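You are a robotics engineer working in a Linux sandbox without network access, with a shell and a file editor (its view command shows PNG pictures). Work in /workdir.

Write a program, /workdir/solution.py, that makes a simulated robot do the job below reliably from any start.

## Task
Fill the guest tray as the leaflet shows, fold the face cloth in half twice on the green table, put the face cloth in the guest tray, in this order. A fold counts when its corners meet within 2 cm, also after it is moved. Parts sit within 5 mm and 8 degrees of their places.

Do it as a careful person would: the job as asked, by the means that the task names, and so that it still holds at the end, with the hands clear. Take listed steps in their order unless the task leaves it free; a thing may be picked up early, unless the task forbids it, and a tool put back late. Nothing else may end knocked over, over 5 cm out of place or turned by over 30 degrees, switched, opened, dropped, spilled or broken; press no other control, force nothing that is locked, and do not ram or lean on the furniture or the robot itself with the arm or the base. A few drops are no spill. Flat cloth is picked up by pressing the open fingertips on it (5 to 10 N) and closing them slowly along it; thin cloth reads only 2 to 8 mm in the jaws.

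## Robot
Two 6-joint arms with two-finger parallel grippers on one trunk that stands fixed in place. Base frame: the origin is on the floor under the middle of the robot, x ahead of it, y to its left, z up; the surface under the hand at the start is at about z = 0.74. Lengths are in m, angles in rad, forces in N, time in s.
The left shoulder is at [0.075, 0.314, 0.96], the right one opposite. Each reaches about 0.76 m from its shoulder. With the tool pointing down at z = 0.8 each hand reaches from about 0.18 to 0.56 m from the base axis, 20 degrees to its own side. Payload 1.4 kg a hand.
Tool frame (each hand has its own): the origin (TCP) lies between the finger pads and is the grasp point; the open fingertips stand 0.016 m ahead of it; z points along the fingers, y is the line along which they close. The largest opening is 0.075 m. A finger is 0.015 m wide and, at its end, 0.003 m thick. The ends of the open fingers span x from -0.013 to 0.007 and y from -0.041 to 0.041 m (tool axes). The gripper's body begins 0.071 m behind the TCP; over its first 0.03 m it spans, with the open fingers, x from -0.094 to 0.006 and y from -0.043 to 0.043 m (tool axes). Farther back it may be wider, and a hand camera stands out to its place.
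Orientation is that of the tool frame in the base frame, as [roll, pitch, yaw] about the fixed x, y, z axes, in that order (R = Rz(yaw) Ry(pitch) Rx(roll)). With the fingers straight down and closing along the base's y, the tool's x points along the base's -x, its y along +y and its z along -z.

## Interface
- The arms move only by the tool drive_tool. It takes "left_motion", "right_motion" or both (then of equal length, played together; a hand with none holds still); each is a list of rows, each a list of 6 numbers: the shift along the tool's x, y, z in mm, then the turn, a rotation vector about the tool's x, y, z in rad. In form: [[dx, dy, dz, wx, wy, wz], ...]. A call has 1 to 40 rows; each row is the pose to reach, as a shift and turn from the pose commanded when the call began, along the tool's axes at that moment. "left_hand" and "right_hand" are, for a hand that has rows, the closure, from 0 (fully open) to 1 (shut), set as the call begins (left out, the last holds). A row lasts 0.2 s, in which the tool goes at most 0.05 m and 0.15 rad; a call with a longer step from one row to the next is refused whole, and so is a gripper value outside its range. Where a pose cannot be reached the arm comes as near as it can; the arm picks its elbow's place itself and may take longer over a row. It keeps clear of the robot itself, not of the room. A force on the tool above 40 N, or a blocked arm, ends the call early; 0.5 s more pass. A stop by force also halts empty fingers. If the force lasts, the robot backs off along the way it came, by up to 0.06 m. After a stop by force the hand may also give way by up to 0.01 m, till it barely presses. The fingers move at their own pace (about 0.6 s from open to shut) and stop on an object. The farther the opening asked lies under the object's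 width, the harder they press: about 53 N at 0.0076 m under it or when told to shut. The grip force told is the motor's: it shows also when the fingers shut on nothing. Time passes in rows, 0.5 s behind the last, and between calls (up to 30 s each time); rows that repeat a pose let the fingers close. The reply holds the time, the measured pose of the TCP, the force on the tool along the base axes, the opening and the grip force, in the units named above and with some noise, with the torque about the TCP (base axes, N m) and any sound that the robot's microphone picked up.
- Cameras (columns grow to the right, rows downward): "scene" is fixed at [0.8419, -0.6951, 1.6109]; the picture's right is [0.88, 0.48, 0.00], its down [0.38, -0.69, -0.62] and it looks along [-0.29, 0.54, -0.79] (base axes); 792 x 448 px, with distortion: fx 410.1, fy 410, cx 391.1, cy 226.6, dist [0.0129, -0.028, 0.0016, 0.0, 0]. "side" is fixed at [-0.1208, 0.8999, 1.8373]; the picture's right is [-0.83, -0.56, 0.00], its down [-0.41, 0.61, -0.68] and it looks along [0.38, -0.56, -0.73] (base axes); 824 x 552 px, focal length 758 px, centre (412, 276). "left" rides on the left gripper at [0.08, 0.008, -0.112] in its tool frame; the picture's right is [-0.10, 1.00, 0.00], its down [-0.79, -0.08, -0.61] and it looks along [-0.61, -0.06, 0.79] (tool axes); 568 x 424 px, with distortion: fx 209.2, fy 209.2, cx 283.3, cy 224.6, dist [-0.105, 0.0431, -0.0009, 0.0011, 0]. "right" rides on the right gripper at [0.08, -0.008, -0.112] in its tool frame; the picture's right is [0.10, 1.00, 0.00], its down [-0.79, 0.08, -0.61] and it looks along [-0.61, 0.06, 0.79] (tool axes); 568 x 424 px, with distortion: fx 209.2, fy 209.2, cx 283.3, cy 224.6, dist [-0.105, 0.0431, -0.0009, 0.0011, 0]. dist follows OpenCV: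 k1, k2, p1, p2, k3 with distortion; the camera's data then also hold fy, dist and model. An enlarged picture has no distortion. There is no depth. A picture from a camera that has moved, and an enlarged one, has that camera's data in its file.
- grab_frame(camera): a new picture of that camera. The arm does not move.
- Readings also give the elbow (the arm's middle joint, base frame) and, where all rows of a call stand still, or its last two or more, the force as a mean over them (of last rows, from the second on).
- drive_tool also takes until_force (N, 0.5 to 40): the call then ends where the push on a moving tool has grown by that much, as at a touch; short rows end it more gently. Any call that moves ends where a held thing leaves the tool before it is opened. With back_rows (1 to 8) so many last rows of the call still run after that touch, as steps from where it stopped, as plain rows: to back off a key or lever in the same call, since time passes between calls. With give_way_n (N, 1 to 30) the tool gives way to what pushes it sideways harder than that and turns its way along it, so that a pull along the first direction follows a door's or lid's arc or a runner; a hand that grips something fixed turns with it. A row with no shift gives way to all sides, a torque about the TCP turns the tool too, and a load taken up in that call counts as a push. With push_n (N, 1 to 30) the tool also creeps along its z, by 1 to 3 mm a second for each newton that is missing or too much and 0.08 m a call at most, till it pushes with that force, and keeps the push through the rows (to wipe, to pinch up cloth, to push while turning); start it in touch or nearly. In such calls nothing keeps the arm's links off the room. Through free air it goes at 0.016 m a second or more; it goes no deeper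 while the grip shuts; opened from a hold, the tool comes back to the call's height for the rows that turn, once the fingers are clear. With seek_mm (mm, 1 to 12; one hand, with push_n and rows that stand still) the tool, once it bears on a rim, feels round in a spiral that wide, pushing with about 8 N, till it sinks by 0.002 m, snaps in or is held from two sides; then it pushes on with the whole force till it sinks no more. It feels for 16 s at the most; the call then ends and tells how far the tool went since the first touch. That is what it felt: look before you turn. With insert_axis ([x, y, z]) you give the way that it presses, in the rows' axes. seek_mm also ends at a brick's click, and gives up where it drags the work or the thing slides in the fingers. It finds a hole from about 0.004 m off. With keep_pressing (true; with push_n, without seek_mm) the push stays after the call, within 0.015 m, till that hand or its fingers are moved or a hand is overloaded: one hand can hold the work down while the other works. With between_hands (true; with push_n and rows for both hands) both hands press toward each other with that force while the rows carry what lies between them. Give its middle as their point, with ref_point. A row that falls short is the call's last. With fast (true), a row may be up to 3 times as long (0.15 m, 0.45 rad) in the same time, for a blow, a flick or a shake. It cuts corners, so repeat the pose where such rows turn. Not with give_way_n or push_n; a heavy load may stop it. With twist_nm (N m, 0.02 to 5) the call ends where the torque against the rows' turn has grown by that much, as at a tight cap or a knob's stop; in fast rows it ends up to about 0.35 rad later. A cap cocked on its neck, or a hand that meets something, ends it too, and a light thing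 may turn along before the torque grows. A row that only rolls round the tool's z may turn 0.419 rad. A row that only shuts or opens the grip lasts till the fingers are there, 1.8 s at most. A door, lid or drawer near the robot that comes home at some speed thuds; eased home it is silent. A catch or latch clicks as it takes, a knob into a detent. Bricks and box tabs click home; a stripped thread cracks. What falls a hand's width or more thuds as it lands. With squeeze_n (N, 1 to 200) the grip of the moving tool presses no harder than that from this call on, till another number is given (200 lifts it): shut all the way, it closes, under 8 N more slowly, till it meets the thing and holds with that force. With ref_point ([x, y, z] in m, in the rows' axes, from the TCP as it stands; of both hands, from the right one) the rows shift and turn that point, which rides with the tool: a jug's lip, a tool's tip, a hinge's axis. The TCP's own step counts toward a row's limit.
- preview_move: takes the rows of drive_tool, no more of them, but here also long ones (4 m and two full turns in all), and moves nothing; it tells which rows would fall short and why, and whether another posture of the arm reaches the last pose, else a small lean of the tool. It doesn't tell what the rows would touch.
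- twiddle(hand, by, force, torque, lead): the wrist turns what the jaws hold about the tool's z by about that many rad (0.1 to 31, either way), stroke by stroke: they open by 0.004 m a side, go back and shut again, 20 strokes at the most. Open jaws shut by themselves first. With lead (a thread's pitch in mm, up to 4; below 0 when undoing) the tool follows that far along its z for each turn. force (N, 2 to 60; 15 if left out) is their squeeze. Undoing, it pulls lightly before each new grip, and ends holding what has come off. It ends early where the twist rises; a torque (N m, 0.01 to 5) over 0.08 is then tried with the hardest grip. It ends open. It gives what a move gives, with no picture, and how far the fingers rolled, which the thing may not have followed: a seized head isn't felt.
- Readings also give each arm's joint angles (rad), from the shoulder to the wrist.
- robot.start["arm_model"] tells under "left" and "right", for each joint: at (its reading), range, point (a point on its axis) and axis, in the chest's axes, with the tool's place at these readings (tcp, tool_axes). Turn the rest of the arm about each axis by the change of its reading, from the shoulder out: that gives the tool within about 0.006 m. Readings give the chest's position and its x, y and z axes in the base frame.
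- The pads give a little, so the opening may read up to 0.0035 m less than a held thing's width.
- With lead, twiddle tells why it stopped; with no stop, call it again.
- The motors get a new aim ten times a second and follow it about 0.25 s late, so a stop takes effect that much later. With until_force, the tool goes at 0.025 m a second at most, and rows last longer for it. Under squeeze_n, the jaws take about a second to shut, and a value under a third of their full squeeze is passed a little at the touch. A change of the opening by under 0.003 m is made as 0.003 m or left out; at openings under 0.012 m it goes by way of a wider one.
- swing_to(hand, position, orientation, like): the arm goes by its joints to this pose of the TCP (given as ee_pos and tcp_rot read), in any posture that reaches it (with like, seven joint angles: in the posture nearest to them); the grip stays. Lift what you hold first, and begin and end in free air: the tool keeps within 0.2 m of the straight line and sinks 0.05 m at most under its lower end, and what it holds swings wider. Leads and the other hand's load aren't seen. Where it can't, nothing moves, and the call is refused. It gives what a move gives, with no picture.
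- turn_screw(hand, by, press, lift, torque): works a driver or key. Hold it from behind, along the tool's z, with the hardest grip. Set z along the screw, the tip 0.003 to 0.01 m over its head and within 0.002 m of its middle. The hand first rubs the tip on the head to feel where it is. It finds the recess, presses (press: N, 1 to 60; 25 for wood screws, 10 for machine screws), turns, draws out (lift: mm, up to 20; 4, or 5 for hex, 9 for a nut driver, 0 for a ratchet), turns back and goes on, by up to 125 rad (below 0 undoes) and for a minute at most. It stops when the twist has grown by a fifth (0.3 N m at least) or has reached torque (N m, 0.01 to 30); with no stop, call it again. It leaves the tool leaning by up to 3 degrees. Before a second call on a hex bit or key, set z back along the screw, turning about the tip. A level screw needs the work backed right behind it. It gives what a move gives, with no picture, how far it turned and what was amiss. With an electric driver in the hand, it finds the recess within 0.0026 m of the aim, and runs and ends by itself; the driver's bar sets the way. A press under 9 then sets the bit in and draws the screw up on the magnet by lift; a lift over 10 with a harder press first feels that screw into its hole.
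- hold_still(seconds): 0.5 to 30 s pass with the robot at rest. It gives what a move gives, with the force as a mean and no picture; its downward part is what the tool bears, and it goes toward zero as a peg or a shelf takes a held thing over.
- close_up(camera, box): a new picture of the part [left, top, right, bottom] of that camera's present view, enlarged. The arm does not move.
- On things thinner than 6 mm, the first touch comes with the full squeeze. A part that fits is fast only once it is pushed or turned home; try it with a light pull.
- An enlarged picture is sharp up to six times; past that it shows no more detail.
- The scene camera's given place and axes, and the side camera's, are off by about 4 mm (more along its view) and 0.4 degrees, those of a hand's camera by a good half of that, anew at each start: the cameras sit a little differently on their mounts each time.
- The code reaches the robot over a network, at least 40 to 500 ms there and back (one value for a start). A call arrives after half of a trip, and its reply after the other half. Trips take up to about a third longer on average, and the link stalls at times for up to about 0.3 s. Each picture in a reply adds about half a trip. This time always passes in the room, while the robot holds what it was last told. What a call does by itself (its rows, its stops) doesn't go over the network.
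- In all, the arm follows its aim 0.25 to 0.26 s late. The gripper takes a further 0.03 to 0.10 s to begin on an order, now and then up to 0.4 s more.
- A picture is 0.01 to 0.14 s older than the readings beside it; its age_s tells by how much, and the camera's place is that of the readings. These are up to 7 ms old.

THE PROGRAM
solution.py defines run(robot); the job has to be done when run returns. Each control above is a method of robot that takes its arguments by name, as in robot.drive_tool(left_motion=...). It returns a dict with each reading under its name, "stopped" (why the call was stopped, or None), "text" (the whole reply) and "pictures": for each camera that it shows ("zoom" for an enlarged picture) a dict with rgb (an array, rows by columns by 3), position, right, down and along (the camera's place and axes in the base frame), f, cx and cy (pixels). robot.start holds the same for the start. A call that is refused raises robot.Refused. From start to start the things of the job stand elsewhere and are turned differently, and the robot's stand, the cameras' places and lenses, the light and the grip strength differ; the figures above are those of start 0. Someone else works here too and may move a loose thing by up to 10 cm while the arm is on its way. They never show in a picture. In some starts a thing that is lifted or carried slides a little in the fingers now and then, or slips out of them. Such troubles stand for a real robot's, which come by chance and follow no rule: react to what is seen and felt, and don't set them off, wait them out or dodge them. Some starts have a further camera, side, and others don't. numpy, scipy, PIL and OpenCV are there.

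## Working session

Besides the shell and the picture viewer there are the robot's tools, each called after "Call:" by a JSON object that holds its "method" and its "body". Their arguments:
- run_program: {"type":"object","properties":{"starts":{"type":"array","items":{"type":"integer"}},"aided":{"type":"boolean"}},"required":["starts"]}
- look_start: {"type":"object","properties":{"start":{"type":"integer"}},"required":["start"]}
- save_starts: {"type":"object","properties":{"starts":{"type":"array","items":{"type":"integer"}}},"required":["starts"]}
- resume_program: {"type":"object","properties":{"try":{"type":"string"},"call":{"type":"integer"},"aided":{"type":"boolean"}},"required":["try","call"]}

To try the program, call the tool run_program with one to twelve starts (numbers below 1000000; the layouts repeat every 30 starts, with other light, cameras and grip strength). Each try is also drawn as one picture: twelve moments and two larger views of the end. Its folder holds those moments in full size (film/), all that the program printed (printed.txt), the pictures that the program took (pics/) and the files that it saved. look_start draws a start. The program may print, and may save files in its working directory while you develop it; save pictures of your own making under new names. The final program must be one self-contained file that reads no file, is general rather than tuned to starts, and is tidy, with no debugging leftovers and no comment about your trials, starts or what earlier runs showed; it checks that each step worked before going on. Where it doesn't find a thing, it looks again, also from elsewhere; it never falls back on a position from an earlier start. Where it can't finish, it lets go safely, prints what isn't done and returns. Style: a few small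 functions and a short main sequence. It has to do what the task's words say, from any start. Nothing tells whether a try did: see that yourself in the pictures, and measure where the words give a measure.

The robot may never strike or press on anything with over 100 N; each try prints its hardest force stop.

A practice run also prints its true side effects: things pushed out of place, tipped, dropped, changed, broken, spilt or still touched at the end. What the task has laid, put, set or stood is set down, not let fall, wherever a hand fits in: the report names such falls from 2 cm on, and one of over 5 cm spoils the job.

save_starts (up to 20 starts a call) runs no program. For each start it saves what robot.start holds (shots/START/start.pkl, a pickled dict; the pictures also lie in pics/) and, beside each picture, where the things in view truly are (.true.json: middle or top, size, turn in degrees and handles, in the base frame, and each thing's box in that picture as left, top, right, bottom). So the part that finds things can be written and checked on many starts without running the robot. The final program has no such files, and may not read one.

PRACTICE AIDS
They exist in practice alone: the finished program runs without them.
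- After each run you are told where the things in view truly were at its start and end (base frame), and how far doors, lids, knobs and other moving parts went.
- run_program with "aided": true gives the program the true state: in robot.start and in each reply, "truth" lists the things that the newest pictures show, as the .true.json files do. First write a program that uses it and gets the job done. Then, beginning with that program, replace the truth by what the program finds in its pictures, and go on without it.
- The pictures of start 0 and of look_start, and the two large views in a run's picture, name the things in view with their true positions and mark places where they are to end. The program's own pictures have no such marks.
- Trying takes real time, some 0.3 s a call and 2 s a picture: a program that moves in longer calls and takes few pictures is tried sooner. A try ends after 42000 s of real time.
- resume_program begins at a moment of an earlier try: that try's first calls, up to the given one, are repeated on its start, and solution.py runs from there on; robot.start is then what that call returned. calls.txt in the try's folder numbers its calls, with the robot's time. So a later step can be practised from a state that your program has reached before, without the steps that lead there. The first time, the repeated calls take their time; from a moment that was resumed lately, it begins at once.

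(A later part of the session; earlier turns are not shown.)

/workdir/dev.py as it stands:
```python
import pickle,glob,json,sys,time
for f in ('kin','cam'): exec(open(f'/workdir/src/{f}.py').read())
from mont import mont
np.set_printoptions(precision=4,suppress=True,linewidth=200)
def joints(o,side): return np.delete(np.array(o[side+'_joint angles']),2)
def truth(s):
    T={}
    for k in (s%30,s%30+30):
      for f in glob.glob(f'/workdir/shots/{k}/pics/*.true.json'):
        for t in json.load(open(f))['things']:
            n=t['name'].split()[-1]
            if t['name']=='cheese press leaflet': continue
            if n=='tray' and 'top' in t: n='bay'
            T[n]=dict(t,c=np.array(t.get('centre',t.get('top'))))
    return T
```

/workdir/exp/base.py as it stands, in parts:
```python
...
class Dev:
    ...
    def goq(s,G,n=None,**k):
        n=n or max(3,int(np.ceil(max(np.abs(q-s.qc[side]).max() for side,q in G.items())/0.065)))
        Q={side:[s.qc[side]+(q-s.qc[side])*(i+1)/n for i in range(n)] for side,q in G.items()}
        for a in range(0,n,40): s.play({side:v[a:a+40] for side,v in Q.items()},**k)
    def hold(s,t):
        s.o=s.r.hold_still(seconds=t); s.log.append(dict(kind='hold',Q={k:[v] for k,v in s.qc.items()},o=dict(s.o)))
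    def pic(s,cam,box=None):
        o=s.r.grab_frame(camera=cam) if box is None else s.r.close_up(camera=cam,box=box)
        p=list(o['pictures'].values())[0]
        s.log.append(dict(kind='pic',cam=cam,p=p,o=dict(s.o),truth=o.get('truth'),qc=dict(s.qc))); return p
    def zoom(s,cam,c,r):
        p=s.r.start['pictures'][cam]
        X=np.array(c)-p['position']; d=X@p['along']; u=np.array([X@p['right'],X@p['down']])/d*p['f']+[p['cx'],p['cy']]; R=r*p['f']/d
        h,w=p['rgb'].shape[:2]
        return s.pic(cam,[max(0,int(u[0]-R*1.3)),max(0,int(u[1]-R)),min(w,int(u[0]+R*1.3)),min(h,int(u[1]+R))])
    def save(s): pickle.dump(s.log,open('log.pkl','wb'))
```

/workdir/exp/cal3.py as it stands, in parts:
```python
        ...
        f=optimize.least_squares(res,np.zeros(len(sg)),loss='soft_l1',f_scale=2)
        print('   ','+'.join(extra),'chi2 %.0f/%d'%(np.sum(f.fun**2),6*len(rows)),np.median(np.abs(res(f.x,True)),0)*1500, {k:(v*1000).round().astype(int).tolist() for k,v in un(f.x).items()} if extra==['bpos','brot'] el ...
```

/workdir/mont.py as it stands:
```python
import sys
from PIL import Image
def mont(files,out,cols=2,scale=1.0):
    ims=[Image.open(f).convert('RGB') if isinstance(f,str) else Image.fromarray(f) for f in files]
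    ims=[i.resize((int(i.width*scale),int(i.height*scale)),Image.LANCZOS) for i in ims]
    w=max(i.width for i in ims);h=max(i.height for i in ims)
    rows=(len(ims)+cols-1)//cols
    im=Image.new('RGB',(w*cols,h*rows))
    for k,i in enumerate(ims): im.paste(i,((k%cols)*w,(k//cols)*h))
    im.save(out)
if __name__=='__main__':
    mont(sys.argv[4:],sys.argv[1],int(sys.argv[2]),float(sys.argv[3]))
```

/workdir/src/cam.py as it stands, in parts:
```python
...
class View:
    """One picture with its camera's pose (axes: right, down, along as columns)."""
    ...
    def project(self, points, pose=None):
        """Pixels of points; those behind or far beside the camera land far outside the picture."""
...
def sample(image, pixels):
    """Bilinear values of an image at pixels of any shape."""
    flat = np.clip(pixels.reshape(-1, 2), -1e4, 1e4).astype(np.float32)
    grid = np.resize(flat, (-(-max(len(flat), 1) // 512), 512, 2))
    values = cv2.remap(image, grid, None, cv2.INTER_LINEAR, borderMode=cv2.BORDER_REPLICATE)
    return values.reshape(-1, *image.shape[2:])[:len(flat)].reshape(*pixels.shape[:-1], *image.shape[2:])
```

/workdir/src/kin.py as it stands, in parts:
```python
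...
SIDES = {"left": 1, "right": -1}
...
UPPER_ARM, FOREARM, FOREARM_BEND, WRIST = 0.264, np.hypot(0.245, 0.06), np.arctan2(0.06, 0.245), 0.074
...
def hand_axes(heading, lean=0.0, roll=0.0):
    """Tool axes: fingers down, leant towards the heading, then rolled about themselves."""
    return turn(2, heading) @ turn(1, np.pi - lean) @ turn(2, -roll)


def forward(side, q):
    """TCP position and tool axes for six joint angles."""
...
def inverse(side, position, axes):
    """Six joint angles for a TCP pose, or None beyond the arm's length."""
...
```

```bash
cd /workdir; sed -i "s/for extra in (.*):/for extra in (['bpos','brot','dirn','sag'],['bpos','brot','dirn','sag','play'],['bpos','brot','dirn','sag','gain']):/; s/if extra==\['bpos','brot'\] else ''/if extra[-1]!='gain' else (un(f.x)['gain']*1000).round()/" exp/cal3.py; python3 exp/cal3.py | tr -d "',"
```

```text
6 left 12
    bpos+brot+dirn+sag chi2 129/72 [1.  0.8 0.7 1.1 3.4 2.9] {off: [-7 5 6 -53 -16 36] mount: [4 -3 -1 2 -1 0] bpos: [-11 2 2] brot: [0 -19] dirn: [-2 0 1 0 -3 -2] sag: [1 1 8 21]}
    bpos+brot+dirn+sag+play chi2 116/72 [1.2 0.8 0.7 1.4 2.  2.3] {off: [-8 6 16 -61 -16 35] mount: [4 -3 0 2 -1 0] bpos: [-11 2 3] brot: [0 -19] dirn: [-2 0 1 0 -3 -2] sag: [1 0 5 1] play: [6 4 -12]}
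    bpos+brot+dirn+sag+gain chi2 98/72 [1.  0.8 0.6 1.2 1.9 1.6] [ -4. -21.   5.  10. -12.   1.]
6 right 18
    bpos+brot+dirn+sag chi2 154/108 [0.4 0.7 0.5 1.5 1.8 2.3] {off: [2 11 -14 -35 11 0] mount: [3 -2 -3 1 -2 0] bpos: [-12 0 1] brot: [-2 -13] dirn: [-2 -1 -1 -1 -2 -1] sag: [0 0 11 15]}
    bpos+brot+dirn+sag+play chi2 139/108 [0.4 0.8 0.6 1.4 1.6 2.2] {off: [2 10 -10 -38 10 0] mount: [3 -2 -2 1 -1 0] bpos: [-12 0 2] brot: [-2 -14] dirn: [-2 -1 0 0 -2 -1] sag: [0 0 7 5] play: [3 2 -4]}
    bpos+brot+dirn+sag+gain chi2 143/108 [0.4 0.7 0.5 1.8 1.5 1.7] [-2. 16. -0. -4. -9.  0.]
22 left 15
    bpos+brot+dirn+sag chi2 233/90 [0.8 0.5 0.7 1.7 1.7 1.7] {off: [0 17 3 -54 -13 -31] mount: [-2 -2 3 0 -3 0] bpos: [-14 1 2] brot: [-1 -20] dirn: [-3 -1 0 -1 -2 -1] sag: [0 -2 6 11]}
    bpos+brot+dirn+sag+play chi2 224/90 [0.9 0.4 0.5 1.3 1.6 1.2] {off: [-1 19 -10 -51 -14 -31] mount: [-2 -2 4 0 -3 0] bpos: [-14 2 2] brot: [-1 -21] dirn: [-3 -1 -1 -1 -2 -1] sag: [0 1 8 -3] play: [-2 3 6]}
    bpos+brot+dirn+sag+gain chi2 218/90 [0.6 0.5 0.8 1.5 1.5 1.3] [-4. -2. -2. 12. -9.  1.]
22 right 17
    bpos+brot+dirn+sag chi2 152/102 [0.5 0.5 0.4 1.1 1.  2.2] {off: [-2 11 5 -49 -8 -3] mount: [1 2 1 4 4 0] bpos: [-12 -1 2] brot: [-1 -21] dirn: [-2 0 0 -1 -2 -1] sag: [1 -1 10 18]}
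    bpos+brot+dirn+sag+play chi2 138/102 [0.4 0.5 0.4 1.  2.1 1.9] {off: [-2 9 6 -51 -9 -3] mount: [1 2 1 4 4 0] bpos: [-11 -1 2] brot: [-1 -21] dirn: [-2 -1 0 -1 -1 -1] sag: [1 0 5 4] play: [3 3 -6]}
    bpos+brot+dirn+sag+gain chi2 124/102 [0.6 0.6 0.3 0.9 0.9 1.5] [ -2.  23.   1.  -6. -12.  -2.]
27 left 10
    bpos+brot+dirn+sag chi2 50/60 [0.6 0.5 0.8 0.9 1.6 0.5] {off: [15 5 -8 63 30 70] mount: [6 -1 -2 -4 2 0] bpos: [15 4 -2] brot: [-9 -8] dirn: [-3 -1 -1 0 -1 -2] sag: [0 2 18 23]}
    bpos+brot+dirn+sag+play chi2 35/60 [0.7 0.3 0.5 2.5 1.6 0.4] {off: [13 4 2 56 32 69] mount: [6 -1 -1 -3 2 0] bpos: [15 3 0] brot: [-10 -6] dirn: [-3 -2 -1 0 -1 -1] sag: [0 0 11 -1] play: [9 5 5]}
    bpos+brot+dirn+sag+gain chi2 36/60 [0.5 0.4 0.4 1.4 1.4 0.8] [  1.  -4.   5.  12. -15.   0.]
27 right 16
    bpos+brot+dirn+sag chi2 723/96 [0.9 0.8 0.6 2.2 1.  2. ] {off: [6 1 -3 -81 27 43] mount: [4 -1 0 -1 3 0] bpos: [-19 1 3] brot: [-6 -10] dirn: [-3 0 0 0 -2 -1] sag: [1 1 9 8]}
    bpos+brot+dirn+sag+play chi2 723/96 [0.7 0.7 0.6 2.4 1.5 2.2] {off: [6 0 -1 -83 26 42] mount: [4 -1 1 -1 3 0] bpos: [-19 1 4] brot: [-6 -11] dirn: [-2 0 0 0 -2 -1] sag: [1 1 8 -5] play: [1 3 -10]}
    bpos+brot+dirn+sag+gain chi2 672/96 [0.7 0.7 0.5 2.  1.7 2.4] [-2. 54. -0. -8. -4.  1.]
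```

```bash
cd /workdir
python3 - <<'E'
exec(open('dev.py').read())
# dead band against load
X=[];
for f in glob.glob('runs/00[67]*/log.pkl'):
    L=[l for l in pickle.load(open(f,'rb')) if l['kind']!='pic']; way={}
    for l in L:
        if l['kind']=='move':
            mv={s:Q[-1]-Q[0] for s,Q in l['Q'].items()}
        else:
            for s,d in mv.items():
                q=joints(l['o'],s); X.append(np.r_[q,d,l['Q'][s][-1]-q,np.hypot(*(forward(s,q)[0][:2]-[.06,.3*SIDES[s]]))])
            mv={}
X=np.array(X); q=X[:,:6]
load=1.1*np.sin(q[:,1])+np.sin(q[:,1]+q[:,2]-FOREARM_BEND)+0.3*np.sin(q[:,1]+q[:,2]+q[:,3])
for j in range(6):
  for sg in (1,-1):
    m=X[:,6+j]*sg>0.1; A=np.c_[np.ones(m.sum()),X[m,18]]; c=np.linalg.lstsq(A,X[m,12+j],rcond=None)[0]
    print(j,sg,m.sum(),(1000*X[m,12+j].mean()).round(1),(1000*X[m,12+j].std()).round(1),c*1000,((A@c-X[m,12+j]).std()*1000).round(1))
# finger silhouettes
for side in SIDES:
    im=np.mean([pickle.load(open(f'shots/{s}/start.pkl','rb'))['pictures'][side]['rgb'] for s in range(40)],0)
    cv2.imwrite(f'v/mean_{side}.png',im[:,:,::-1].astype(np.uint8))
E
```

```text
0 1 63 5.3 3.3 [ 14.4076 -23.7341] 2.8
0 -1 65 -5.7 3.2 [-6.9779  3.7941] 3.2
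1 1 61 20.3 5.2 [ 7.1174 32.2123] 4.7
1 -1 71 -19.3 6.4 [  4.6512 -75.0435] 4.7
2 1 83 15.3 4.5 [15.0025  0.7689] 4.5
2 -1 70 -20.7 6.8 [-24.5855   9.4861] 6.8
3 1 64 14.5 5.1 [14.3436  0.4691] 5.1
3 -1 72 -15.8 4.9 [-16.2365   1.3713] 4.9
4 1 58 13.3 3.1 [16.4147 -8.2638] 3.0
4 -1 59 -14.3 3.3 [-13.3498  -2.5556] 3.3
5 1 78 13.4 3.3 [15.6526 -5.8763] 3.3
5 -1 84 -12.6 3.0 [-10.6447  -5.4271] 2.9
```

```bash
cd /workdir; cat > exp/e3.py <<'E'
def run(robot):
    D=Dev(robot)
    p=np.array([0.62,0.2,1.15])
    for roll in (0,np.pi/2):
        D.goq({'left':inverse('left',p,hand_axes(0,np.pi/2,roll))}); D.hold(.5)
        for c in (0,0.5,1):
            D.goq({'left':D.qc['left']},left_hand=c); D.zoom('side',p-[0.1,0,0],0.12); D.pic('left'); print(c,D.o['left_finger_gap'])
    D.zoom('side',p-[0.02,0,0],0.045)
    D.save()
E
cat src/kin.py exp/base.py exp/e3.py > solution.py
```

```text
(no output)
```

Call:
{"method": "run_program", "body": {"starts": [36], "aided": true}}

```text
start 36: the program ran to its end; ended at 29 s after 25 calls; force stops 0; side effects: none; picture: runs/008_start36/film.png
truly, at the start (base frame, m): guest tray middle [0.49, -0.192, 0.753], turned 168.0 degrees; round soap dish middle [0.748, 0.284, 0.751], turned 126.0 degrees; round honey soap middle [0.634, 0.195, 0.754], turned -131.0 degrees; hand salve pot middle [0.694, 0.431, 0.761], turned -4.0 degrees; votive candle middle [0.386, 0.182, 0.765], turned -64.0 degrees; lip balm tube middle [0.422, 0.314, 0.773], turned -93.0 degrees; face cloth middle [0.539, 0.109, 0.761], its own corners [[0.557, 0.1, 0.743], [0.585, 0.01, 0.751], [0.576, 0.011, 0.771], [0.579, 0.244, 0.743]], 26% lying open; green table top [0.66, 0.05, 0.74], turned -90.0 degrees; guest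 tray top [0.501, -0.142, 0.746], turned 168.0 degrees
truly, at the end (base frame, m): guest tray middle [0.49, -0.192, 0.753], turned 168.0 degrees; round soap dish middle [0.748, 0.284, 0.751], turned 126.0 degrees; round honey soap middle [0.634, 0.195, 0.754], turned -131.0 degrees; hand salve pot middle [0.694, 0.431, 0.761], turned -4.0 degrees; votive candle middle [0.386, 0.182, 0.765], turned -64.0 degrees; lip balm tube middle [0.422, 0.314, 0.773], turned -93.0 degrees; face cloth middle [0.539, 0.109, 0.761], its own corners [[0.557, 0.1, 0.743], [0.585, 0.01, 0.751], [0.576, 0.011, 0.771], [0.579, 0.244, 0.743]], 26% lying open; green table top [0.66, 0.05, 0.74], turned -90.0 degrees; guest tray top [0.501, -0.142, 0.746], turned 168.0 degrees
0 0.0749
0.5 0.038
1 0.0
0 0.0746
0.5 0.0376
1 0.0
```

```bash
cd /workdir; python3 - <<'E'
exec(open('dev.py').read())
L=[l for l in pickle.load(open(glob.glob('runs/008*/log.pkl')[0],'rb')) if l['kind']=='pic' and l['cam']=='side']
ims=[]
for k,ax,off in ((0,1,[-.02,0,0]),(2,1,[-.02,0,0]),(5,0,[0,0,0])):
    l=L[k]; v=View(l['p']); p,R=forward('left',joints(l['o'],'left'))
    Z,A=np.meshgrid(np.arange(-220,40,1/3)/1000,np.arange(100,-100,-1/3)/1000)
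    P=np.zeros(Z.shape+(3,))+off; P[...,2]=Z; P[...,ax]=A
    im=(255*(sample(v.rgb,v.project(P@R.T+p))/255)**.6).astype(np.uint8); im[::60]//=2; im[:,::60]//=2; im[:,660]=255; im[300]=255; ims.append(im)
l=L[6]; v=View(l['p']); Z,A=np.meshgrid(np.arange(-70,27.5,1/8)/1000,np.arange(20,-55,-1/8)/1000)
im=(255*(sample(v.rgb,v.project(np.stack([A,0*A,Z],-1)@R.T+p))/255)**.6).astype(np.uint8); im[::80]//=2; im[:,::80]//=2; im[:,560]=255; im[160]=255; ims.append(im)
mont(ims,'v/a.png',2,0.9)
E
```

```text
(no output)
```

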